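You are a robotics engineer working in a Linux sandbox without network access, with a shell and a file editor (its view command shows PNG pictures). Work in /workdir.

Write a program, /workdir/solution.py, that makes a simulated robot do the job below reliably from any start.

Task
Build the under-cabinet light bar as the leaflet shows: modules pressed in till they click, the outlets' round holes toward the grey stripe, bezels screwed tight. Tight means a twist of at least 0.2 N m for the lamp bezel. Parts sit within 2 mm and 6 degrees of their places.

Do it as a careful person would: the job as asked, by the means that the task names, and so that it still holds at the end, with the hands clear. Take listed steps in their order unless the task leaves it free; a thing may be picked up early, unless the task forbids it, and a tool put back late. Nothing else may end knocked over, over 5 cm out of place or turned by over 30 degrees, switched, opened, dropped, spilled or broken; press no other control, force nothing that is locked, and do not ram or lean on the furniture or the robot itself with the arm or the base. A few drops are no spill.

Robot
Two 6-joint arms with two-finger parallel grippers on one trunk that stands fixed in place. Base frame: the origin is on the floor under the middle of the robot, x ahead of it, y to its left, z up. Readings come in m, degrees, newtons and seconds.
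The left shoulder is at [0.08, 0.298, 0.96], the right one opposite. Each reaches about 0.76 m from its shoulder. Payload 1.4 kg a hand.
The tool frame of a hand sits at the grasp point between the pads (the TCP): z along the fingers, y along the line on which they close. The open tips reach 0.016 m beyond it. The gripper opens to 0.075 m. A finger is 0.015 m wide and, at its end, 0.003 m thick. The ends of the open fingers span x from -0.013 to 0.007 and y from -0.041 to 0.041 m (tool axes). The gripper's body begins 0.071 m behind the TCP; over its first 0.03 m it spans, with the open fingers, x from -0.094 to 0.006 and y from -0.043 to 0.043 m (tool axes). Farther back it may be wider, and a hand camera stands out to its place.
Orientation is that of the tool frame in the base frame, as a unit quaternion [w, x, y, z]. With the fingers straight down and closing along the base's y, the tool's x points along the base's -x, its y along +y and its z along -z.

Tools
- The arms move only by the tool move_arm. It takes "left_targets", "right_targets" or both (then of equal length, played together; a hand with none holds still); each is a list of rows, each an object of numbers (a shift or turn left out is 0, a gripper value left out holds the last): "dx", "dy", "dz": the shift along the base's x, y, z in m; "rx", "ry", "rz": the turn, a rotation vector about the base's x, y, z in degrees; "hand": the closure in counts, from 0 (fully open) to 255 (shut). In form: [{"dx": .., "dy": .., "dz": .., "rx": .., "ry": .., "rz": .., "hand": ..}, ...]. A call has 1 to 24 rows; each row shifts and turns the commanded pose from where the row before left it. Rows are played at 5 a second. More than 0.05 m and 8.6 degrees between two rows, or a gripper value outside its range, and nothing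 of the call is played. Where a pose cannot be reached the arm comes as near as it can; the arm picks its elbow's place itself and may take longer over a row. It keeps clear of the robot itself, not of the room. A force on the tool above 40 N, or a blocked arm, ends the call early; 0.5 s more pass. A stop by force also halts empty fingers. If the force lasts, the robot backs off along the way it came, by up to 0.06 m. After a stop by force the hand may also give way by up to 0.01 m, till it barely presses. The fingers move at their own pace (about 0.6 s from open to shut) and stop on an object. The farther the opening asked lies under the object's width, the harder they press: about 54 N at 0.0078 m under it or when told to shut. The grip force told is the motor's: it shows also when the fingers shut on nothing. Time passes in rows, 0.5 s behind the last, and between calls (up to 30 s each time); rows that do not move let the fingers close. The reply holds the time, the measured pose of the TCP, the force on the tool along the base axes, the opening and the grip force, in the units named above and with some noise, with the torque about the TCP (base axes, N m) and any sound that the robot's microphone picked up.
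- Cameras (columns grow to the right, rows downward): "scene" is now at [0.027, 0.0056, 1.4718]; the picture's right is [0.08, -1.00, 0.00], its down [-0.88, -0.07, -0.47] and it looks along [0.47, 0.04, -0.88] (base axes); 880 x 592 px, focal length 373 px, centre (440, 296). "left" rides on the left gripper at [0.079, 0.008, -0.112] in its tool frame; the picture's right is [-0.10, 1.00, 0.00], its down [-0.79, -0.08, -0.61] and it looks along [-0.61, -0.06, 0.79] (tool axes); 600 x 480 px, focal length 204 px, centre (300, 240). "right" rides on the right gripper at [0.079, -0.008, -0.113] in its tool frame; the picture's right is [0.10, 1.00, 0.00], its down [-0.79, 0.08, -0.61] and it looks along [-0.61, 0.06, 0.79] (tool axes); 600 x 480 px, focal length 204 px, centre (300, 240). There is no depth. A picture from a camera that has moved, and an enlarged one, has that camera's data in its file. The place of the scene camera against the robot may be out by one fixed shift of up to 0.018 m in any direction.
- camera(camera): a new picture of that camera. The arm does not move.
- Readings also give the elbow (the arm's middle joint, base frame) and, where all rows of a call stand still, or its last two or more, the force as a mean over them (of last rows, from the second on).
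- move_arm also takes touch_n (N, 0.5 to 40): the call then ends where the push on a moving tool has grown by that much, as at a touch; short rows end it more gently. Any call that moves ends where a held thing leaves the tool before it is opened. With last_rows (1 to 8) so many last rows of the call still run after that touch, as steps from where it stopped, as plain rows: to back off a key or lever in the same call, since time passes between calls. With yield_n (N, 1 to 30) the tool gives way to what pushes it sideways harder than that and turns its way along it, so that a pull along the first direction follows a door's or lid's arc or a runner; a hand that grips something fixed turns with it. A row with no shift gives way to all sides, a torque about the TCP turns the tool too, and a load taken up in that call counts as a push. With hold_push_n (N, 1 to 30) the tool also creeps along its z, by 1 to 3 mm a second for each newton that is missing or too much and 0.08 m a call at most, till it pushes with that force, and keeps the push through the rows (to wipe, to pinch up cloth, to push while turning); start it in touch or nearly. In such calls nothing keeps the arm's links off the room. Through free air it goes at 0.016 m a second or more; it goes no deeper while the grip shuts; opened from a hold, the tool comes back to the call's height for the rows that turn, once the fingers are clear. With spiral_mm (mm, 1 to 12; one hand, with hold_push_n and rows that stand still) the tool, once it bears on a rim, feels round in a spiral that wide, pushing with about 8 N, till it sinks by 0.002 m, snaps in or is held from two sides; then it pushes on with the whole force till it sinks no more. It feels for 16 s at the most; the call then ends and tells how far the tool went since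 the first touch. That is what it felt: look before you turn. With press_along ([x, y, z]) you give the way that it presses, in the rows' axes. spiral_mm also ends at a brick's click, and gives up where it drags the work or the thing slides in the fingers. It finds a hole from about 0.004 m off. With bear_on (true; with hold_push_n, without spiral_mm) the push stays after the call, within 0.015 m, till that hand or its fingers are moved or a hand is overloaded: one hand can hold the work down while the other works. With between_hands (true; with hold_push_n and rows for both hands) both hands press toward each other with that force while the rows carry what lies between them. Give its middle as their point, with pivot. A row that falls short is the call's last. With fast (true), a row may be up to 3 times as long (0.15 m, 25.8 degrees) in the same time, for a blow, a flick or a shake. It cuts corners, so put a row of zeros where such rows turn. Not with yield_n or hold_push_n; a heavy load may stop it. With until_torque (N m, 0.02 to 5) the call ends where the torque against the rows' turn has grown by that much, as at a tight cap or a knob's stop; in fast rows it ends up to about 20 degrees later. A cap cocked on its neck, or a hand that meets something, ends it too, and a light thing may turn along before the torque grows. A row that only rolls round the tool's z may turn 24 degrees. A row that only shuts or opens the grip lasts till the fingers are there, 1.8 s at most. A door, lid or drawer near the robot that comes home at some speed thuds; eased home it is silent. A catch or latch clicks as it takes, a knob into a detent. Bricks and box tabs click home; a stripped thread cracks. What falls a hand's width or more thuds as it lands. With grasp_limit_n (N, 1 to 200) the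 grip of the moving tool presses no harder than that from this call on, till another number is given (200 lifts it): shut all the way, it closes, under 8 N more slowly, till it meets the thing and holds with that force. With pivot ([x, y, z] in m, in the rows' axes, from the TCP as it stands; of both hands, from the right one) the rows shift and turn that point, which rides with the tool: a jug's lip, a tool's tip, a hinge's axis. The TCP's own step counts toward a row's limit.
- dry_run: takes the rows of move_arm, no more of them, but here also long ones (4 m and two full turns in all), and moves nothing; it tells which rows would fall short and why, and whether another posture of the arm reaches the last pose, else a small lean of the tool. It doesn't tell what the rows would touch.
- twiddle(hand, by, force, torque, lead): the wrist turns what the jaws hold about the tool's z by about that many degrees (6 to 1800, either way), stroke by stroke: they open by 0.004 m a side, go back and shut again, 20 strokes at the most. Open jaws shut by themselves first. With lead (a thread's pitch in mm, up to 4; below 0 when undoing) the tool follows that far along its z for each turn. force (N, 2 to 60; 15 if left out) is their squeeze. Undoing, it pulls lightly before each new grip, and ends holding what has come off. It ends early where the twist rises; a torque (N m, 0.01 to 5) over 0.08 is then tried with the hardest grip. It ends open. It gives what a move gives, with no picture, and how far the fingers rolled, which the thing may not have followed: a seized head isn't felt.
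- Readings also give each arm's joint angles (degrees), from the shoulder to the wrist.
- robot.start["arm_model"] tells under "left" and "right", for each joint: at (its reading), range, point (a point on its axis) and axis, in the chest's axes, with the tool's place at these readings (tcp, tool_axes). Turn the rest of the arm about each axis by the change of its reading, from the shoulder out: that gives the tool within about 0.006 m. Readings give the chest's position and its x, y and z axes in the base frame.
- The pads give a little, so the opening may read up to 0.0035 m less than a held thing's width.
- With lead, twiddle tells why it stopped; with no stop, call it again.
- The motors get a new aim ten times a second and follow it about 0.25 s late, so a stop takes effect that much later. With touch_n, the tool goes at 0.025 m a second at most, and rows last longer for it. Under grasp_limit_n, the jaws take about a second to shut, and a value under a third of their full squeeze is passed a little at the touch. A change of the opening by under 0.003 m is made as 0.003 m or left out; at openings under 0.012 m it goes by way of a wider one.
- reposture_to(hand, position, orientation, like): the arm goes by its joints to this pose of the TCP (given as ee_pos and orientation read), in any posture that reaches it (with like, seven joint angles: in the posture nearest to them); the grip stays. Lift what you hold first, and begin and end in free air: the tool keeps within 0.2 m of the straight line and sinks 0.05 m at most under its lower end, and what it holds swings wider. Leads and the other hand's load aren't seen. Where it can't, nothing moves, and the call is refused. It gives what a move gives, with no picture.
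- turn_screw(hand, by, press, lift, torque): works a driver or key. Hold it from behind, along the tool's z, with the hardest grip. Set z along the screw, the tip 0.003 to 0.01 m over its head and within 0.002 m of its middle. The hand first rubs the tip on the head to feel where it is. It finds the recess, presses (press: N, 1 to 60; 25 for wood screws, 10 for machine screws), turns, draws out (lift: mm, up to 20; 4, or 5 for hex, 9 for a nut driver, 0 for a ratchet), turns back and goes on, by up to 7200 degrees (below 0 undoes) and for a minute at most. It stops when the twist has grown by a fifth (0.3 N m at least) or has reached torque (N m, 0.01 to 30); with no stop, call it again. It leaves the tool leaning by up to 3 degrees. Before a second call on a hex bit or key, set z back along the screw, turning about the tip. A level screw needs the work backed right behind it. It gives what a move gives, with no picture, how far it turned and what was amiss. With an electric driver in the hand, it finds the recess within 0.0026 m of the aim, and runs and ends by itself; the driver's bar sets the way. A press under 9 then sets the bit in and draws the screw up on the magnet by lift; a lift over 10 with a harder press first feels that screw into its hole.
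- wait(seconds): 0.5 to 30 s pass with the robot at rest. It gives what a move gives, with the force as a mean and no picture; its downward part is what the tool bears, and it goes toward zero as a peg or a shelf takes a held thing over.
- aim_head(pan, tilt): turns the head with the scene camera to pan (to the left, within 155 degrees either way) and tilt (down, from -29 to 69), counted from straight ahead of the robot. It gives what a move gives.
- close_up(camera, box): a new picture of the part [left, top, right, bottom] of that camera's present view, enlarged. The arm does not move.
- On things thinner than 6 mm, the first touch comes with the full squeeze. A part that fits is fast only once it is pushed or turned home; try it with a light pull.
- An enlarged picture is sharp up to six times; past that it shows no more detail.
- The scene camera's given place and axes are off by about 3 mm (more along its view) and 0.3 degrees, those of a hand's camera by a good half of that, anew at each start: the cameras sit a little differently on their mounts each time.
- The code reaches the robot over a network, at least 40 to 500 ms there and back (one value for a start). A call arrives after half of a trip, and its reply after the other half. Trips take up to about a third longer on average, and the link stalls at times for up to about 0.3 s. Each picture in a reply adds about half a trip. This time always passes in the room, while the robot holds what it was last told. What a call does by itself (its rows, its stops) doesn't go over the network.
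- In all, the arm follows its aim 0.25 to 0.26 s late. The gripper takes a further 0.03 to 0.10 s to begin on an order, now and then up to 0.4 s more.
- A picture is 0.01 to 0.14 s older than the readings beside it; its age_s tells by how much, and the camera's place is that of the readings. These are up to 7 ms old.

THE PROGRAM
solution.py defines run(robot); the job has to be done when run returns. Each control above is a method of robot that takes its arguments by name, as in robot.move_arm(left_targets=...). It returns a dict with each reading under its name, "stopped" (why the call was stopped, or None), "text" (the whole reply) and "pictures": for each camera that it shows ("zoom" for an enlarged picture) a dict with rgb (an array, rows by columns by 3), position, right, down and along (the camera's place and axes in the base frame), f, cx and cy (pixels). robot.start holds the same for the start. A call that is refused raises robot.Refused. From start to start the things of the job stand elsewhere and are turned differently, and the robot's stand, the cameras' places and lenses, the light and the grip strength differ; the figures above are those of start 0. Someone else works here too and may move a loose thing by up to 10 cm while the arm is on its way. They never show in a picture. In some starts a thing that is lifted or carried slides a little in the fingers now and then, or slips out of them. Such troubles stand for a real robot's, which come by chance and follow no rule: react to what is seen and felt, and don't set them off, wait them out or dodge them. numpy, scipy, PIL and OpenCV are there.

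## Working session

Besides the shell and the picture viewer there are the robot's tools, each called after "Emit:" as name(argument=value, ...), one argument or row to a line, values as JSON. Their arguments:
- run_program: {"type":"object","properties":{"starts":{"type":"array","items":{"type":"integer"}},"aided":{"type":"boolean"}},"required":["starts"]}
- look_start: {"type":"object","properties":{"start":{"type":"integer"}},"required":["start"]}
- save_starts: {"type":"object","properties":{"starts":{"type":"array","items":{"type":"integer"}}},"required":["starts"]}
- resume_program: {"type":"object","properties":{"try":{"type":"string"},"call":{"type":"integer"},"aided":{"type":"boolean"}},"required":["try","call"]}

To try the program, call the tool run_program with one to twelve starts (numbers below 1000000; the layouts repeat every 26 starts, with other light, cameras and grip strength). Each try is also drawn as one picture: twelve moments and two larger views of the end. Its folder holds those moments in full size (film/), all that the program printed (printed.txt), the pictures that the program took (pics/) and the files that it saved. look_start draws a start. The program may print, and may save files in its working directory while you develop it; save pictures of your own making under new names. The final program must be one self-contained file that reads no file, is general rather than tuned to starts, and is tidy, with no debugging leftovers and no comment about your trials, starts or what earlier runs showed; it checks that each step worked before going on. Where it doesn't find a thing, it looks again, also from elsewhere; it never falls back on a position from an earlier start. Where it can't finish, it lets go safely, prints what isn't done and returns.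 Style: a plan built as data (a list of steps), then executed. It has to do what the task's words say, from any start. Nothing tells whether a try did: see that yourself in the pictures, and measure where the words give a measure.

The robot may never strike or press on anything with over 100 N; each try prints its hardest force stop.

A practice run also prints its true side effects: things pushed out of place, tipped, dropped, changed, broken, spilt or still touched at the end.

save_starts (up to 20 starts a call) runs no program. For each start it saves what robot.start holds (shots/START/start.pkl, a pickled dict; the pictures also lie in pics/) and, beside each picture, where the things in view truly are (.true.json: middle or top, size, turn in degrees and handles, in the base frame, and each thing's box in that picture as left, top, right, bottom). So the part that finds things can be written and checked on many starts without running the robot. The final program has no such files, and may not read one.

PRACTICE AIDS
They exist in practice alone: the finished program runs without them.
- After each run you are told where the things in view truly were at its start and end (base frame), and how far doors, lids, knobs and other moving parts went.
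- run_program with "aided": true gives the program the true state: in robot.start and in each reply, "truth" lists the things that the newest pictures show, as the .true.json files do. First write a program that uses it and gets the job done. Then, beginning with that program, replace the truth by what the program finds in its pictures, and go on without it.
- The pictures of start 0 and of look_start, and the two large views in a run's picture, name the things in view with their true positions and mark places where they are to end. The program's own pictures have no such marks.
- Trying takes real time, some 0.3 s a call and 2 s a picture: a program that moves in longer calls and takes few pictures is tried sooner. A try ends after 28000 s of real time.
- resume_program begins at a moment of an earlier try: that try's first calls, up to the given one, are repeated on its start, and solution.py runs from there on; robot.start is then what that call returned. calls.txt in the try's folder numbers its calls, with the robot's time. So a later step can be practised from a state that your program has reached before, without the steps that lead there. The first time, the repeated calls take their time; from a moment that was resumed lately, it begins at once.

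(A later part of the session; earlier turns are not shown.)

```bash
cd /workdir; cat src/f_survey.py src/g_planner.py
```

```text
# ---------------------------------------------------------------- the table seen from the head

AREA_X, AREA_Y = (0.16, 0.86), (-0.60, 0.60)
MAP_SCALE = 1400
OUTLINES = [("lens", 10.05, 180, ("lamp", "reflector", "lens")), ("bezel", 39, 180, ("bezel",)),
            ("outlet", 32.05, 7.5, ("outlet",)), ("cover", 29.9, 5, ("cover",))]
LEAST_MATCH = {"lamp": 0.55, "reflector": 0.38, "lens": 0.65, "bezel": 0.47, "outlet": 0.42, "cover": 0.45}
HALF_TURN = upright(0, 0, 0, 180)


class Part:
    """A loose part. An outlet's or a cover's yaw may be out by a half turn while it is not sure."""

    def __init__(self, kind, pose, facing=1.0):
        self.kind, self.pose, self.belief, self.set_downs = kind, pose, 0.0, 0
        self.weigh(facing)

    @property
    def sure(self):
        return self.belief > 0.3

    def weigh(self, facing):
        """Adds what a picture tells of the way it faces. Tells whether the pose stays."""
        belief = self.belief + facing
        self.pose, self.belief = self.pose if belief >= 0 else self.pose @ HALF_TURN, min(abs(belief), 1.5)
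        return belief >= 0


def overhead(pictures, camera_pose):
    """The head's pictures joined into one that looks straight down from the same eye."""
    eye, axes = camera_pose[:3, 3], np.array([[0.0, -1, 0], [-1, 0, 0], [0, 0, -1]])
    f, centre = MAP_SCALE * (eye[2] - TABLE_Z), MAP_SCALE * np.array([AREA_Y[1] - eye[1], AREA_X[1] - eye[0]])
    size = tuple(int(MAP_SCALE * np.ptp(span)) for span in (AREA_Y, AREA_X))
    rgb = np.zeros((size[1], size[0], 3), np.uint8)

    def lens(focal, middle):
        return np.array([[focal, 0, middle[0] - 0.5], [0, focal, middle[1] - 0.5], [0, 0, 1]])

    for picture in pictures:
        warp = lens(picture.f, picture.centre) @ camera_pose[:3, :3].T @ axes @ np.linalg.inv(lens(f, centre))
        cv2.warpPerspective(picture.rgb, warp, size, rgb, cv2.INTER_LINEAR | cv2.WARP_INVERSE_MAP,
                            cv2.BORDER_TRANSPARENT)
    return Picture("map", {"rgb": rgb, "f": f, "cx": centre[0], "cy": centre[1], "position": eye,
                           "right": axes[:, 0], "down": axes[:, 1], "along": axes[:, 2]})


def search_outline(view, samples, height, yaws, count):
    """The best upright poses anywhere on the table for level edges at one height."""
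    field = cv2.resize(cv2.GaussianBlur(view.field(), (0, 0), 1.0), None, fx=0.5, fy=0.5,
                       interpolation=cv2.INTER_AREA)
    eye = view.read[:3, 3]
    scale = view.f / (eye[2] - height) / 2
    scores = []
    for yaw in yaws:
        points, tangents = ((samples[:, k:k + 3] @ turn(2, yaw).T)[:, 1::-1] * -1 for k in (0, 3))
        pixels = np.rint(points * scale).astype(int)
        half = abs(pixels).max(0)
        template = np.zeros((2 * half[1] + 1, 2 * half[0] + 1, 4), np.float32)
        code = edge_code(np.c_[tangents[:, 1], -tangents[:, 0]], samples[:, 9]) / len(samples)
        np.add.at(template, tuple((pixels + half).T[::-1]), code)
        padded = cv2.copyMakeBorder(field, half[1], half[1], half[0], half[0], cv2.BORDER_CONSTANT)
        scores.append(cv2.matchTemplate(padded, template, cv2.TM_CCORR))
    scores = np.array(scores)
    best = scores.max(0)
    found = []
    for row, column in peaks(best, count, 15):
        y, x = eye[1::-1] - (np.array([column, row]) + 0.5 - view.centre / 2) / scale
        found.append((best[row, column], x, y, yaws[scores[:, row, column].argmax()]))
    return found


def find_bar(view, built):
    """Score, place and yaw of the housing."""
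    level = built.samples[(abs(built.samples[:, 2]) < 7 * MM) & (built.samples[:, 9] != 0)]
    yaw = search_outline(view, level, BAR_Z, np.arange(-36, 37, 3), 1)[0][3]
    return search_outline(view, level, BAR_Z, yaw + np.arange(-2, 2.1), 1)[0]


def match_shape(view, shape, x, y, yaws, span, blockers):
    """Score and pose of the best fit of a whole upright shape near a place."""
    back = inverse(view.read)
    steps = np.arange(-span, span + 0.1) * MM
    shifts = np.array([(a, b, 0) for a in steps for b in steps])
    best = (0.0, None)
    for yaw in yaws:
        pose = upright(x, y, TABLE_Z, yaw)
        edges = visible_edges(view, shape, back @ pose, blockers)
        if len(edges) > 40:
            scores = shift_scores(view, edges, shifts @ back[:3, :3].T)
            if scores.max() > best[0]:
                best = (float(scores.max()), shifted(pose, shifts[scores.argmax()]))
    return best


def colours(picture, pose, points):
    """Colours at points (mm) of a thing whose pose is given in the camera's axes."""
    return picture.sample(picture.project(apply(pose, np.array(points, float) * MM))[None])[0]


def ring(radius, z):
    return [(radius * math.cos(a), radius * math.sin(a), z) for a in np.arange(12) * np.pi / 6]


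def patch(x, y, z, count=5):
    return list(itertools.product(*(np.linspace(np.min(v), np.max(v), count if np.ptp(v) else 1) for v in (x, y, z))))


def tint(rgb, table):
    """Brightness, warmth and greenness of colours against the table's."""
    red, green, blue = np.moveaxis(np.log(np.asarray(rgb, np.float32) + 4) - np.log(table + 4), -1, 0)
    return (red + green + blue) / 3, red - blue, green - (red + blue) / 2


def colour_fits(kind, shade):
    """Whether a thing's colours, given by shade for points on it, suit this kind."""
    def grey(points, darkest):
        light, warmth, green = np.median(shade(points), 1)
        return light > darkest and warmth < -0.2 and abs(green) < 0.12

    if kind == "bezel":
        return np.median(shade(ring(8, 39))[0]) < np.median(shade(ring(21, 39))[0]) - 0.6
    if kind == "cover":
        return grey(patch((-35, 35), (-3, 3), 30), -0.8)
    if kind == "outlet":
        return grey(patch((-17, 17), (-12, 12), 32, 2) + patch(0, (-14, 14), 32, 2), -1.2)
    z = 18 if kind == "lamp" else 12
    light, _, green = shade(patch((-9, 9), (-9, 9), z, 9))
    yellow = np.percentile(green, 92) - np.percentile(green, 10) > 0.1 and np.median(light) > 0
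    even = np.ptp(np.percentile(np.r_[light, shade(ring(14, 11))[0]], (8, 92))) < 0.25 and np.median(light) > 0.1
    if kind == "lamp":
        return yellow and grey(ring(15, 15.6), -0.2)
    if kind == "lens":
        return even and not yellow and grey(ring(14, 11), 0.1)
    return not even and not yellow and np.median(shade(ring(17.8, 10.9))[1]) < -0.1


def module_kind(shade, eye):
    """Which module it is; eye is the camera's place in the module's axes."""
    if np.median(shade(patch((-9, 9), (-6, 6), 35))[2]) < -0.12:
        return "switch"
    if abs(eye[0]) > abs(eye[1]):
        side = patch(math.copysign(21, eye[0]), (-12, 12), 26.5)
    else:
        side = patch((-15, 15), math.copysign(17.5, eye[1]), 26.5)
    light = np.median(shade(side)[0]) + np.median(shade(patch((-17, 17), (-12, 12), 32, 2))[0])
    return "outlet" if light > 0.48 else "usb"


def facing(kind, picture, pose):
    """Above 0 if an outlet's hole or a cover's slot is where its shape has it, below 0 if opposite."""
    if kind == "outlet":
        ahead, behind = (np.sort(colours(picture, pose, patch((6.5 * s, 10 * s), (-1.5, 1.5), 32)).mean(1))[12]
                         for s in (1, -1))
        return float((behind - ahead) / (max(ahead, behind) + 5))
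    if kind == "cover":
        eye = unit(inverse(pose)[:3, 3] - (0, 0, 15 * MM))
        left, middle, right = (np.log(colours(picture, pose, patch(x, math.copysign(7.75, eye[1]), (3, 19))) + 6)
                               for x in ((-30, -17), (-8, 8), (17, 30)))
        contrast = np.percentile(abs(middle - (left + right) / 2).max(1), 65)
        slot = np.clip((contrast - 0.13) * 10, -1, 1) * np.clip(abs(eye[1]) * 6 - 0.8, 0, 1)
        log("    slot contrast %.2f" % contrast, eye * 100, np.exp(left).mean())  #D
        return float(-np.sign(eye[1]) * slot * (1 if slot > 0 else np.clip(abs(unit(eye[:2])[1]) * 4 - 2.2, 0, 1)))
    return 1.0


def table_colour(view, bar):
    return np.median(colours(view, inverse(view.read) @ bar, patch((-300, -60), (-BAR_END, BAR_END), -33, 20)), 0)


def find_parts(view, bar):
    """Every upright part on the table, the clearest first."""
    back, table = inverse(view.read), table_colour(view, bar)
    blockers = [(BAR, back @ bar, 1 * MM)]
    found = []
    for outline, height, step, kinds in OUTLINES:
        samples = SHAPES[outline].samples
        top = samples[(abs(samples[:, 2] - height * MM) < 0.2 * MM) & (samples[:, 5] == 0)]
        places = search_outline(view, top, TABLE_Z + height * MM, np.arange(0, 180, step), 30)
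        for (score, x, y, yaw), kind in itertools.product(places, kinds):
            if score < 0.3 or (abs(apply(inverse(bar), (x, y, 0))[:2]) < (45 * MM, (BAR_END + 16) * MM)).all():
                continue
            yaws = [0] if kind in ROUND else yaw + step * np.array([-0.35, 0, 0.35])
            score, pose = match_shape(view, SHAPES[kind], x, y, yaws, 5 if kind == "lamp" else 3, blockers)

            def shade(points):
                return np.array(tint(colours(view, back @ pose, points), table))

            if score > LEAST_MATCH[kind] and colour_fits(kind, shade):
                name = module_kind(shade, inverse(back @ pose)[:3, 3]) if kind == "outlet" else kind
                if name == "usb" and abs(facing("outlet", view, back @ pose)) > 0.5:
                    name = "outlet"
                found.append((score, Part(name, pose, facing(name, view, back @ pose))))
    parts = []
    for _, part in sorted(found, key=lambda entry: -entry[0]):
        if all(norm(part.pose[:2, 3] - other.pose[:2, 3]) > 33 * MM for other in parts):
            parts.append(part)
    return parts


def find_clutter(view, bar, parts):
    """Heights of the coloured things that lie on the table, over the overhead picture's pixels."""
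    coloured = abs(tint(cv2.GaussianBlur(view.image, (0, 0), 2), table_colour(view, bar))[2]) > 0.1
    coloured[:, ndimage.binary_dilation(coloured.mean(0) > 0.5, iterations=8)] = False
    coloured = cv2.morphologyEx(coloured.astype(np.uint8), cv2.MORPH_OPEN, np.ones((5, 5), np.uint8))
    for part in parts:
        corners = view.project(apply(inverse(view.read) @ part.pose, np.vstack(SHAPES[part.kind].hulls)))
        outline = cv2.convexHull(corners.astype(np.int32))
        cv2.fillConvexPoly(coloured, outline, 0)
        cv2.polylines(coloured, [outline], True, 0, 24)
    return coloured * np.float32(0.016)


def find_leaflet(view, bar):
    """The pose of the leaflet's foot: the nearest long straight edge behind the housing."""
    level = LEAFLET.samples[:, 2] == 0
    lines = [line for line in search_outline(view, LEAFLET.samples[level], TABLE_Z, np.arange(-6, 6.1, 0.5), 60)
             if line[1] > bar[0, 3] + 0.1]
    _, x, y, yaw = min((line for line in lines if line[0] > 0.75 * lines[0][0]), key=lambda line: line[1],
                       default=(0, AREA_X[1], 0, 0))
    foot, sides = upright(x, y, TABLE_Z, yaw), LEAFLET.samples[~level]
    seen = inverse(view.read) @ foot
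    edges = np.c_[apply(seen, sides[:, :3]), sides[:, 3:6] @ seen[:3, :3].T, sides[:, [9, 11]]]
    steps = np.arange(-200, 200)[:, None] * MM
    return shifted(foot, steps[shift_scores(view, edges, steps * seen[:3, 1]).argmax()] * foot[:3, 1])
# ---------------------------------------------------------------- choosing grasps

GRID = 2 * MM
GRID_CORNER, GRID_SIZE = np.array([-0.1, -0.8]), (520, 800)
PLATFORM_X, PLATFORM_Z = 0.17, 0.905
TIP = np.array([7, 0, 15.5]) * MM
PINCH_HEIGHT = {"lamp": 9, "reflector": 3.5, "lens": 5, "bezel": 22, "outlet": 24, "usb": 24, "switch": 24,
                "cover": 20}
OPENING = {"lamp": 54, "reflector": 54, "lens": 54, "bezel": 72, "outlet": 56, "usb": 56, "switch": 56, "cover": 36}
SYMMETRY = {"lamp": 36, "reflector": 36, "lens": 36, "bezel": 36, "outlet": 1, "usb": 2, "switch": 2, "cover": 1}
TILTS = np.arange(-12, 61, 3.0)
LEAN = 7.0
NOWHERE, DETOUR = 1000.0, 7.0

Step = collections.namedtuple("Step", "name kind seat fit")
Grasp = collections.namedtuple("Grasp", "cost side opening heading tilt bank")


def finger_points(gap):
    half = gap / MM / 2
    outline = [(7.2, 15.5, 2.8), (1, 15.5, 2.8), (-6, 15.5, 2.8), (7.4, 8, 4.3), (-11, 8, 4.3), (7.5, -2, 6),
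               (-19, -2, 6), (7.6, -12, 8), (-26, -12, 8), (8, -26, 14), (-36, -26, 14), (8, -42, 21), (-48, -42, 21),
               (8.5, -60, 29), (-60, -60, 29)]
    return np.array([(x, side * (half + y), z) for side in (-1, 1) for x, z, thick in outline
                     for y in (0, thick)]) * MM


def body_points(side):
    """The gripper's body, the camera and its boom in the tool frame."""
    view, up = np.array([-0.61, 0, 0.79]), np.array([0.79, 0, 0.61])
    camera = np.array([79, 8 if side == "left" else -8, -112]) - 12 * view
    cube = [camera + a * view + b * up + (0, c, 0) for a, b, c in itertools.product((-13, 0, 13), repeat=3)]
    boom = np.linspace(camera + 6 * up, (0, 0, -150), 6)
    body = list(itertools.product((-94, -45, 9), (-48, -24, 0, 24, 48), (-71, -101)))
    return np.vstack([cube, boom, body]) * MM


def reach_cost(side, poses):
    q, spare = solve(side, poses[:, :3, :3], poses[:, :3, 3])
    slack = np.minimum(q - JOINT_LOW, JOINT_HIGH - q)[:, [0, 1, 3, 4, 5]].min(1)
    return (NOWHERE * ((spare < 1 * MM) | (slack < 7)) + np.clip(1 - spare / 0.022, 0, 1) ** 2 * 4
            + np.clip(1 - slack / 25, 0, 1) * 2 + (q[:, 5] / 100) ** 2)


class Room:
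    """The height of everything on the table, to keep the hands off it."""

    def __init__(self, clutter, things):
        x, y = GRID_CORNER[:, None, None] + GRID * np.indices(GRID_SIZE)
        pixels = np.dstack([AREA_Y[1] - y, AREA_X[1] - x]).astype(np.float32) * MAP_SCALE
        self.top = cv2.remap(clutter, pixels, None, cv2.INTER_NEAREST, borderMode=cv2.BORDER_REPLICATE)
        self.top += np.float32(TABLE_Z)
        self.top[x < PLATFORM_X] = PLATFORM_Z
        hulls = [apply(pose, hull) for shape, pose in things for hull in shape.hulls]
        for hull in sorted(hulls, key=lambda corners: corners[:, 2].max()):
            outline = cv2.convexHull(np.rint(16 * (hull[:, 1::-1] - GRID_CORNER[::-1]) / GRID).astype(np.int32))
            cv2.fillConvexPoly(self.top, outline, float(hull[:, 2].max()), shift=4)
        self._widened = {}

    def height(self, points, margin):
        """The greatest height within the margin (mm) round each point."""
        if margin not in self._widened:
            disc = cv2.getStructuringElement(cv2.MORPH_ELLIPSE, (2 * round(margin * MM / GRID) + 1,) * 2)
            self._widened[margin] = cv2.dilate(self.top, disc)
        cells = np.clip(np.rint((points[..., :2] - GRID_CORNER) / GRID).astype(int), 0, np.array(GRID_SIZE) - 1)
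        return self._widened[margin][cells[..., 0], cells[..., 1]]

    def headroom(self, poses, points, margin):
        """For each tool pose, how far the lowest of its points stays above things."""
        world = points @ poses[:, :3, :3].transpose(0, 2, 1) + poses[:, None, :3, 3]
        return (world[..., 2] - self.height(world, margin)).min(1)

    def cost(self, side, poses, gap):
        """How awkward tool poses are: by reach, joint limits and nearness to things."""
        cost = reach_cost(side, poses)
        within = cost < NOWHERE
        poses, fingers, body = poses[within], finger_points(gap), body_points(side)
        tight = self.headroom(poses, body, 6) / MM
        near = NOWHERE * ((tight < 2) | (self.headroom(poses, fingers, 0) < 1 * MM))
        near += np.clip(1 - tight / 15, 0, 1) * 4 + np.clip(1 - self.headroom(poses, body, 20) / 0.02, 0, 1) * 1.5
        for margin, price in ((2, 3), (4, 1), (8, 0.5)):
            near += price * (self.headroom(poses, fingers, margin) < 0)
        cost[within] += near
        return cost

    def open_spots(self, bar, count):
        """Places before the housing with the most bare table round them."""
        room = ndimage.distance_transform_edt(self.top < TABLE_Z + 1 * MM) * GRID
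        x, y = GRID_CORNER[:, None, None] + GRID * np.indices(GRID_SIZE)
        worth = np.minimum(room, 0.075) - 0.08 * np.hypot(x - 0.39, y)
        worth[(x < 0.29) | (x > bar[0, 3]) | (abs(y - bar[1, 3]) > 0.26) | (room < 0.036)] = -1
        spots = []
        while len(spots) < count and worth.max() > -1:
            best = np.unravel_index(worth.argmax(), worth.shape)
            spots.append((x[best], y[best], room[best]))
            worth[np.hypot(x - x[best], y - y[best]) < 0.035] = -1
        return spots


def outward(side, pose):
    """The level direction from an arm's base to a place."""
    return unit((pose[:3, 3] - ARM_BASE[side]) * (1, 1, 0))


def tipped(pivot, toward, angle):
    """The motion that tips things about a point so that their side in that direction goes down."""
    rotation = rot(np.cross((0, 0, 1), toward) * angle * DEG)
    return frame(pivot - rotation @ pivot, rotation)


def width_of(kind, heading):
    """A part's width between fingers whose heading is given in the part's axes."""
    if kind in ROUND:
        return (56 if kind == "bezel" else 38.5) * MM
    if kind == "cover":
        return 15.5 * MM
    return (35 if abs(wrap(heading, 180)) < 45 else 42) * MM


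def skew_of(kind, heading):
    """By how much the fingers are turned against a part's faces."""
    return 0 * heading if kind in ROUND else wrap(heading, 180 if kind == "cover" else 90)


def grasp_pose(kind, heading, tilt, bank=0.0):
    """The tool's pose in a part's axes."""
    rotation = attitude(heading, tilt, bank)
    short = 7 * np.clip(1 - tilt / 45, 0.1, 1)
    height = PINCH_HEIGHT[kind] + (0.3 * max(0, tilt - 35) if kind == "bezel" else 0)
    return frame(turn(2, heading) @ (-short * MM, 0, height * MM) - rotation @ TIP, rotation)


@functools.lru_cache(None)
def square_grasps(kind):
    """Headings, tilts and tool poses of the grasps that leave a part as it stands."""
    step = 10 if kind in ROUND else 180 if kind == "cover" else 90
    angles = np.array(list(itertools.product(np.arange(0.0, 360, step), TILTS)))
    return angles, np.array([grasp_pose(kind, *pair) for pair in angles])


@functools.lru_cache(None)
def skewed_grasps(kind):
    """Grasps that reach farther but twist or tilt the part, with what that costs."""
    steepest = {"cover": 35, "reflector": 10, "lens": 10}.get(kind, 15)
    angles = np.array([(heading, tilt, bank) for heading in np.arange(0, 360, 7.5) for tilt in TILTS[TILTS > 15]
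                       for bank in np.linspace(-steepest, steepest, 11) if abs(skew_of(kind, heading)) < 55])
    poses = np.array([grasp_pose(kind, *three) for three in angles])
    fingers = finger_points(OPENING[kind] * MM if kind in ROUND else OPEN)
    fingers = np.vstack([fingers, (fingers[:-2] + fingers[2:])[fingers[:-2, 1] * fingers[2:, 1] > 0] / 2])
    up = np.array([turn(2, heading) @ turn(0, bank)[:, 2] for heading, _, bank in angles])
    points = fingers @ poses[:, :3, :3].transpose(0, 2, 1) + poses[:, None, :3, 3]
    depth = np.max([SHAPES[kind].depth(points + back * MM * up[:, None]).max(1) for back in (0, 8, 16, 24)], 0)
    twist, tilt = (35, 14) if kind == "cover" else (22, 7)
    price = 1 + (skew_of(kind, angles[:, 0]) / twist) ** 2 + (angles[:, 2] / tilt) ** 2
    free = depth < -3 * MM
    return angles[free], poses[free], (price + np.clip(depth / MM + 6, 0, None))[free]


def mount_costs(room, side, step, bar, poses):
    """How awkward it is to fit a step's part with the tool at these poses in the part's axes."""
    seat = raised(bar @ step.seat, 13 * MM if step.kind == "cover" else 0)
    width = 42 * MM if step.kind in MODULES else width_of(step.kind, 0)
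    cost = room.cost(side, seat @ poses, width + (0 if step.kind in MODULES else 6 * MM))
    if step.kind == "lamp" or step.kind in MODULES:
        cost = np.maximum(cost, reach_cost(side, tipped(seat[:3, 3], outward(side, seat), LEAN) @ seat @ poses))
    tilt = np.arccos(-poses[:, 2, 2].clip(-1, 1)) / DEG
    return cost + ((tilt - 12) / 18) ** 2 + NOWHERE * (tilt > 46)


def direct_costs(room, step, bar):
    """For each arm and square grasp, the cost of fitting the part in the best of its equal turns."""
    _, poses = square_grasps(step.kind)
    folds = SYMMETRY[step.kind]
    return {side: np.tile(mount_costs(room, side, step, bar, poses).reshape(folds, -1).min(0), folds)
            for side in SIDES}


def choose_grasp(room, kind, pose, onward):
    """The best grasp of a part; onward gives what fitting it would cost from each square grasp."""
    angles, poses = square_grasps(kind)
    openings = [(OPENING[kind] * MM, 0), ((OPENING[kind] - 7) * MM, 2.5)]
    found, easiest = [], NOWHERE
    for side, (opening, narrow) in itertools.product(SIDES, openings):
        cost = room.cost(side, pose @ poses, opening) + narrow
        easiest = min(easiest, cost.min())
        cost += np.minimum(onward[side], DETOUR + (angles[:, 1] / 30) ** 2)
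        found.append(Grasp(cost.min(), side, opening, *angles[cost.argmin()], 0.0))
    if easiest > 4:
        angles, poses, price = skewed_grasps(kind)
        for side, (opening, narrow) in itertools.product(SIDES, openings if kind in ROUND else [(OPEN, 0)]):
            cost = room.cost(side, pose @ poses, opening) + narrow + price + DETOUR + (angles[:, 1] / 30) ** 2
            found.append(Grasp(cost.min(), side, opening, *angles[cost.argmin()]))
    return min(found)


def choose_spot(room, bar, side, kind, held, onward):
    """Where and how turned to set a held part down, so that it can be taken up and fitted."""
    _, poses = square_grasps(kind)
    usable = {arm: onward[arm] < NOWHERE for arm in SIDES}
    yaws = np.arange(0, 360, 10)
    best = (3 * NOWHERE, None)
    for x, y, free in room.open_spots(bar, 14):
        places = np.array([upright(x, y, TABLE_Z, yaw) for yaw in yaws])
        cost = room.cost(side, places @ inverse(held), OPENING[kind] * MM) * 1.0
        cost += np.clip((0.065 if kind == "cover" else 0.05) - free, 0, 1) * 150
        corners = np.vstack(SHAPES[kind].hulls)
        cost += 2 * NOWHERE * (room.headroom(places, corners, 6) < -1 * MM)
        again = None
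        for k in np.argsort(cost):
            if cost[k] >= best[0]:
                break
            if again is None or kind not in ROUND:
                again = min((room.cost(arm, places[k] @ poses[usable[arm]], OPENING[kind] * MM)
                             + onward[arm][usable[arm]]).min(initial=40) for arm in SIDES)
            if cost[k] + again < best[0]:
                best = (cost[k] + again, places[k])
    return best


def choose_stroke(room, side, place):
    """Headings, clockwise, and the tilt for the longest easy stroke round a bezel."""
    away = inverse(place)[:3, :3] @ outward(side, place)
    headings = math.atan2(away[1], away[0]) / DEG + np.arange(90, -91, -6)
    options = []
    for tilt in np.arange(0, 43, 3):
        costs = room.cost(side, np.array([place @ grasp_pose("bezel", heading, tilt) for heading in headings]), 0.07)
        for count in range(5, 19):
            worst = np.lib.stride_tricks.sliding_window_view(costs, count).max(1)
            first = worst.argmin()
            options.append((worst[first] + 70 / count + (tilt / 25) ** 2, tilt, first, count))
    _, tilt, first, count = min(options)
    return headings[first:first + count], tilt
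```

```bash
cd /workdir; cat src/h_bench.py src/i_handler.py
```

```text
# ---------------------------------------------------------------- keeping track of the table

CALIBRATION_VIEWS = [(0.45, 0.16, 0.88, -10, 15), (0.56, 0.16, 0.88, -20, 38), (0.50, 0.18, 0.87, 40, 15),
                     (0.47, 0.20, 0.87, -85, 20), (0.36, 0.17, 0.87, -30, 25), (0.46, 0.16, 0.86, -20, 0)]
TILES = list(itertools.product([(0.5, 0.84), (0.18, 0.53)], [(0.15, 0.58), (-0.2, 0.2), (-0.58, -0.15)]))
NUDGED = (1.5, 1.5, 0.3)
FOUND = 0.42


class Bench:
    """Knows what lies where, and moves the hands about above it."""

    def __init__(self, robot, kinds):
        self.robot, self.tracker = robot, Tracker()
        self.arms = {side: Arm(robot, self.tracker, side) for side in SIDES}
        self.needed = collections.Counter(kinds)
        self.parts, self.clutter, self.leaflet, self.home = [], None, None, None

    def room(self, without=None):
        loose = [(SHAPES[part.kind], part.pose) for part in self.parts if part is not without]
        return Room(self.clutter, [(self.tracker.built, self.tracker.bar()), (LEAFLET, self.leaflet)] + loose)

    def begin(self):
        """Finds the housing, uses it to learn the arms' and cameras' errors, and then finds the parts."""
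        tracker, arms = self.tracker, list(self.arms.values())
        self.robot.aim_head(pan=0, tilt=56)
        move_both(*arms, *(arm.sweep(PARK_JOINTS[arm.side]) for arm in arms))
        picture = self.head_picture()
        tracker.place_bar(*find_bar(overhead([picture], picture.read), BAR)[1:], (30, 30, 5))
        if tracker.fit([picture], "bar", 6) < 0.5:
            raise Trouble("the housing isn't to be seen")
        fitted = collections.Counter()
        for x, y, z, heading, tilt in CALIBRATION_VIEWS:
            poses = [frame((x, y * sign, z), attitude(heading * sign, tilt)) for sign in (1, -1)]
            move_both(*arms, *(arm.sweep(arm.wanted(pose)) for arm, pose in zip(arms, poses)))
            for arm in arms:
                span, rolls = [(40, np.arange(-8, 9, 2)), (25, np.arange(-6, 7, 2)), (20, (0,)), (10, (0,))][
                    min(3, fitted[arm.side])]
                fitted[arm.side] += tracker.fit([arm.picture()], "bar", span, rolls, least=0.6) >= 0.6
        move_both(*arms, *(arm.sweep(PARK_JOINTS[arm.side]) for arm in arms))
        log("calibrated", dict(fitted), tracker.state[BAR_STATE], tracker.state[SCENE_STATE])  #D
        if min(fitted[side] for side in SIDES) < 3:
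            raise Trouble("the hand cameras don't make out the housing")
        self.home = tracker.bar()
        self.survey()

    def head_picture(self):
        return Picture("scene", self.robot.camera(camera="scene")["pictures"]["scene"])

    def head_view(self):
        """The table as the head sees it, in detail. The housing's place is brought up to date."""
        tracker, whole = self.tracker, self.head_picture()
        pictures, eye = [whole], tracker.camera(whole)
        for xs, ys in TILES:
            corners = whole.project(apply(inverse(eye), list(itertools.product(xs, ys, (TABLE_Z, BAR_Z)))))
            low, high = (np.clip(corner, 0, whole.size).round() for corner in (corners.min(0), corners.max(0)))
            pictures.append(Picture("scene", enlarge(self.robot, "scene", low, high)))
        view = overhead(pictures, eye)
        _, x, y, yaw = find_bar(view, tracker.built)
        if norm((x, y) - tracker.bar()[:2, 3]) > 6 * MM or abs(yaw - yaw_of(tracker.bar())) > 2:
            tracker.place_bar(x, y, yaw, (5, 5, 1.5))
        share = tracker.fit([whole], "bar", 6)
        log("head: bar %.2f" % share, tracker.state[BAR_STATE], (x, y, yaw))  #D
        return view

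    def survey(self):
        """Looks for all parts that are still to be fitted."""
        for arm in self.arms.values():
            self.park(arm)
        self.tracker.forget()
        view = self.head_view()
        bar = self.tracker.bar()
        found = find_parts(view, bar)
        self.parts = [part for kind, count in self.needed.items()
                      for part in [other for other in found if other.kind == kind][:count]]
        self.clutter, self.leaflet = find_clutter(view, bar, found), find_leaflet(view, bar)
        log("survey", len(found), *["%s(%d,%d)%s" % (p.kind, *p.pose[:2, 3] * 1000, "" if p.sure else "?") for p in self.parts])  #D
        keep(view.rgb, "survey")  #D

    def travel(self, arm, goal):
        """Goes up as far as is needed to clear things, across, and straight down to the goal."""
        tracker, room, start = self.tracker, self.room(), arm.pose()
        points = [finger_points(arm.gap), body_points(arm.side)]
        if tracker.holder == arm.side:
            points += [apply(tracker.part(), hull) for hull in tracker.shape.hulls]
        for level in np.arange(min(start[2, 3], goal[2, 3]), 0.97, 0.012):
            ends = [raised(pose, max(0, level - pose[2, 3])) for pose in (start, goal)]
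            way = np.linspace(*(joints(arm.side, pose) for pose in ends), 60)
            if room.headroom(np.array([forward(arm.side, q) for q in way]), np.vstack(points), 12).min() > 14 * MM:
                break
        if level > start[2, 3] + 2 * MM:
            arm.go(ends[0], 15 * MM, rest=1)
        across = arm.sweep(arm.wanted(ends[1]), pace=0.8)
        if level > goal[2, 3] + 2 * MM:
            arm.follow(across, rest=2)
            arm.go(goal, 10 * MM)
        else:
            arm.follow(across)

    def park(self, arm):
        if abs(arm.q - PARK_JOINTS[arm.side]).max() > 6:
            self.travel(arm, forward(arm.side, PARK_JOINTS[arm.side]))

    def call_up(self, side):
        """One arm, with the other one out of its way."""
        self.park(self.arms[SIDES[side == SIDES[0]]])
        return self.arms[side]

    def look(self, arm, span, wide=False, rolls=(0,)):
        """Fits the followed part, and in a wide look the housing too.

        Returns the enlarged picture and the shares of the part's and the housing's edges that were found.
        """
        tracker, housing = self.tracker, 0.0
        pictures = [arm.picture()] if wide else []
        corners = np.vstack(tracker.shape.hulls)
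        middle = apply(tracker.seen(arm.view(), "part"), corners.mean(0))
        pictures.append(arm.picture(middle, 0.05 if wide else np.ptp(corners, axis=0).max() / 2 + (10 + span) * MM))
        if wide:
            housing = tracker.fit(pictures, "bar", 8, least=0.6)
        share = tracker.fit(pictures[-1:], "part", span, rolls, least=FOUND)
        shown(tracker, pictures, share, housing, wide)  #D
        return pictures[-1], share, housing

    def viewpoints(self, place, axis=None):
        """Arms and poses that show a place from several sides; an axis is one to look along."""
        room, options = self.room(), []
        for side, back in itertools.product(SIDES, (0.0, 0.05, 0.1)):
            away = outward(side, place)
            angles = list(itertools.product(math.atan2(away[1], away[0]) / DEG + np.arange(-75, 76, 15), (5, 20, 35)))
            poses = np.array([frame(place[:3, 3] - back * away + (0, 0, 0.09), attitude(*pair)) for pair in angles])
            rays = unit(place[:3, 3] - (poses @ self.tracker.mounts[side])[:, :3, 3])
            costs = room.cost(side, poses, OPEN) + 20 * back - (0 if axis is None else 8 * abs(rays @ axis))
            options += [(cost, side, pose, ray) for cost, pose, ray in zip(costs, poses, rays) if cost < 20]
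        options.sort(key=lambda option: option[0])
        while options:
            _, side, pose, ray = options[0]
            yield side, pose
            options = [option for option in options if option[3] @ ray < 0.9]
# ---------------------------------------------------------------- taking up and setting down

GRIP = {"cover": 40, "reflector": 25, "lens": 25, "bezel": 25}
FULL_GRIP = 200


def height_of(kind):
    return max(hull[:, 2].max() for hull in SHAPES[kind].hulls)


def squeezed(kind, held):
    """Where a part ends up in the tool frame once the pads have squared and centred it."""
    closing = held[1, :3] * (1, 1, 0)
    if kind not in ROUND:
        closing[0 if kind == "cover" else abs(closing[:2]).argmin()] = 0
    swing = np.cross(held[:3, :3] @ unit(closing), (0, 1, 0))
    rotation = rot(unit(swing) * math.asin(min(1.0, norm(swing)))) @ held[:3, :3]
    pinch = np.array([0, 0, PINCH_HEIGHT[kind] + 4]) * MM
    return frame(apply(held, pinch) * (1, 0, 1) - rotation @ pinch, rotation)


class Handler(Bench):
    """Takes parts up and sets them down."""

    def __init__(self, robot, kinds):
        super().__init__(robot, kinds)
        self.held = None

    def sight(self, arm, part):
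        """Finds a loose part exactly. Tells whether it lies as was thought."""
        rolls = (0,) if part.kind in ROUND else (-6, 0, 6)
        picture, share, _ = self.look(arm, 14, wide=True, rolls=rolls)
        if share < FOUND:
            raise Trouble(f"the {part.kind} isn't where it was")
        pose = self.tracker.part()
        sense = facing(part.kind, picture, self.tracker.seen(picture, "part"))
        log("  sighted", part.kind, rel(inverse(part.pose) @ pose), "facing %.2f" % sense)  #D
        moved, part.pose = norm(pose[:3, 3] - part.pose[:3, 3]), pose
        return part.weigh(sense) and part.sure and moved < 10 * MM

    def watch(self, part):
        self.tracker.follow(SHAPES[part.kind], part.pose, (6, 6, 0.1, 0, 0, 0 if part.kind in ROUND else 5))

    def inspect(self, part):
        """Looks at a part from close by till it is clear which way it faces."""
        axis = part.pose[:3, 1] if part.kind == "cover" else None
        for side, pose in itertools.islice(self.viewpoints(part.pose, axis), 4):
            arm = self.call_up(side)
            arm.spread(OPEN)
            self.travel(arm, pose)
            self.watch(part)
            self.sight(arm, part)
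            if part.sure:
                return
        raise Trouble(f"it isn't clear which way the {part.kind} faces")

    def take(self, part, grasp):
        """Takes up a part. Returns the arm, or nothing if the part turned out to lie otherwise."""
        arm, tracker, kind = self.call_up(grasp.side), self.tracker, part.kind
        hold = grasp_pose(kind, grasp.heading, grasp.tilt, grasp.bank)
        away = turn(2, grasp.heading) @ turn(0, grasp.bank)[:, 2]
        top = height_of(kind) - PINCH_HEIGHT[kind] * MM
        square = not (grasp.bank or skew_of(kind, grasp.heading))

        def tool(up):
            return tracker.part() @ shifted(hold, up * away)

        self.watch(part)
        arm.spread(grasp.opening)
        self.travel(arm, tool(top + 22 * MM))
        if not self.sight(arm, part):
            return None
        self.settle(arm, tool(top + 6 * MM), (4, 2.5, 5))
        arm.go(tool(0), 5 * MM)
        if self.look(arm, 3)[1] < FOUND:
            raise Trouble(f"the {kind} isn't between the fingers")
        self.settle(arm, tool(0), (3, 3.5, 1.5))
        if not square:
            arm.shut(6)
        arm.shut(GRIP.get(kind, FULL_GRIP))
        log("  shut", "%.1f" % (arm.gap * 1000))  #D
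        if not -4.5 * MM < arm.gap - width_of(kind, grasp.heading) < 2 * MM:
            raise Trouble(f"the fingers didn't get hold of the {kind}")
        spread = (1.5, 1.5, 1.5, 1.5, 1.5, 1.5) if square else (6, 4, 4, 4, 8, 4)
        tracker.follow(SHAPES[kind], squeezed(kind, inverse(arm.pose()) @ tracker.part()), spread, arm.side)
        self.parts.remove(part)
        self.held = part
        arm.rise(25 * MM)
        self.check_hold(arm, 4 if square else 12)
        return arm

    def settle(self, arm, pose, within):
        """Goes to a pose till the tool is so near (mm): along the heading, the closing line and upward."""
        axes = np.array([np.cross(pose[:3, 1], (0, 0, 1)), pose[:3, 1], (0, 0, 1)])
        for _ in range(4):
            log("  settle", axes @ (arm.pose() - pose)[:3, 3] * 1000)  #D
            if (abs(axes @ (arm.pose() - pose)[:3, 3]) < np.array(within) * MM).all():
                return
            arm.go(pose, 6 * MM)

    def check_hold(self, arm, span=4):
        """Finds how the part lies in the fingers now."""
        if self.look(arm, span)[1] < 0.55:
            self.tracker.loosen(PART_STATE, (5, 5, 5, 6, 6, 6))
            if self.look(arm, 14, rolls=(-10, 0, 10))[1] < FOUND:
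                raise Trouble(f"the {self.held.kind} isn't in the fingers as it should be")

    def tool_for(self, pose):
        """The tool's pose that gives the held part this one."""
        return pose @ inverse(self.tracker.part())

    def release(self, arm, by=9 * MM):
        """Lets go; the tracker goes on following the part."""
        tracker = self.tracker
        arm.relax()
        pose = arm.pose() @ tracker.part()
        arm.spread(min(OPEN, arm.gap + by))
        tracker.follow(tracker.shape, pose, (1.5, 1.5, 1.5, 2, 2, 2))
        self.held = None

    def set_down(self, arm, place):
        part, tracker = self.held, self.tracker
        self.travel(arm, self.tool_for(raised(place, 16 * MM)))
        tracker.loosen(PART_STATE, np.ones(6))
        self.check_hold(arm)
        arm.go(self.tool_for(raised(place, 3 * MM)), 4 * MM, rest=1)
        arm.bear([(self.tool_for(place), force * DOWN) for force in (1, 2, 3)], tracker.part()[:3, 3], rest=2)
        self.release(arm, OPENING[part.kind] * MM - arm.gap)
        part.pose = upright(*tracker.part()[:2, 3], TABLE_Z, yaw_of(tracker.part()))
        log("  set down", rel(inverse(place) @ tracker.part()))  #D
        self.parts.append(part)
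        arm.rise(height_of(part.kind) - (PINCH_HEIGHT[part.kind] - 15) * MM)

    def put_by(self, arm, step):
        """Sets the held part down where it can be taken up well for its step."""
        room, bar = self.room(), self.tracker.bar()
        cost, place = choose_spot(room, bar, arm.side, step.kind, self.tracker.part(), direct_costs(room, step, bar))
        if cost >= NOWHERE:
            raise Trouble(f"there is no room to set the {step.kind} down")
        self.set_down(arm, place)

    def choose(self, step):
        """The part that suits a step best, and the grasp for it."""
        bar, options = self.tracker.bar(), []
        for part in self.parts:
            if part.kind == step.kind:
                room = self.room(without=part)
                grasp = choose_grasp(room, part.kind, part.pose, direct_costs(room, step, bar))
                options.append((grasp.cost - 6 * part.pose[1, 3], part, grasp))
        if not options:
            raise Trouble(f"no {step.kind} was found")
        _, part, grasp = min(options, key=lambda option: option[0])
        log("choose", part.kind, rel(part.pose)[[0, 1, 5]], grasp.side, np.array([grasp.cost, grasp.opening * 1000, *grasp[3:]]))  #D
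        if grasp.cost >= NOWHERE:
            raise Trouble(f"the {step.kind} is out of reach")
        return part, grasp

    def fetch(self, step):
        """Gets a part into a hand such that it can be fitted. Returns the arm and the seat, turned to suit."""
        for _ in range(8):
            part, grasp = self.choose(step)
            if not part.sure:
                self.inspect(part)
                continue
            arm = self.take(part, grasp)
            if arm is None:
                continue
            folds = SYMMETRY[step.kind]
            turns = np.array([upright(0, 0, 0, 360 * k / folds) for k in range(folds)])
            poses = turns @ inverse(self.tracker.part())
            costs = mount_costs(self.room(), arm.side, step, self.tracker.bar(), poses)
            log("  mount cost %.1f" % costs.min(), "held", rel(inverse(grasp_pose(step.kind, grasp.heading - skew_of(step.kind, grasp.heading), grasp.tilt)) @ inverse(self.tracker.part())))  #D
            allowed = DETOUR + (grasp.tilt / 30) ** 2 + 1 + 3 * part.set_downs
            if costs.min() < allowed and not (grasp.bank or skew_of(step.kind, grasp.heading)):
                return arm, step.seat @ turns[costs.argmin()]
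            self.put_by(arm, step)
            part.set_downs += 1
        raise Trouble(f"no good hold on the {step.kind} was found")
```

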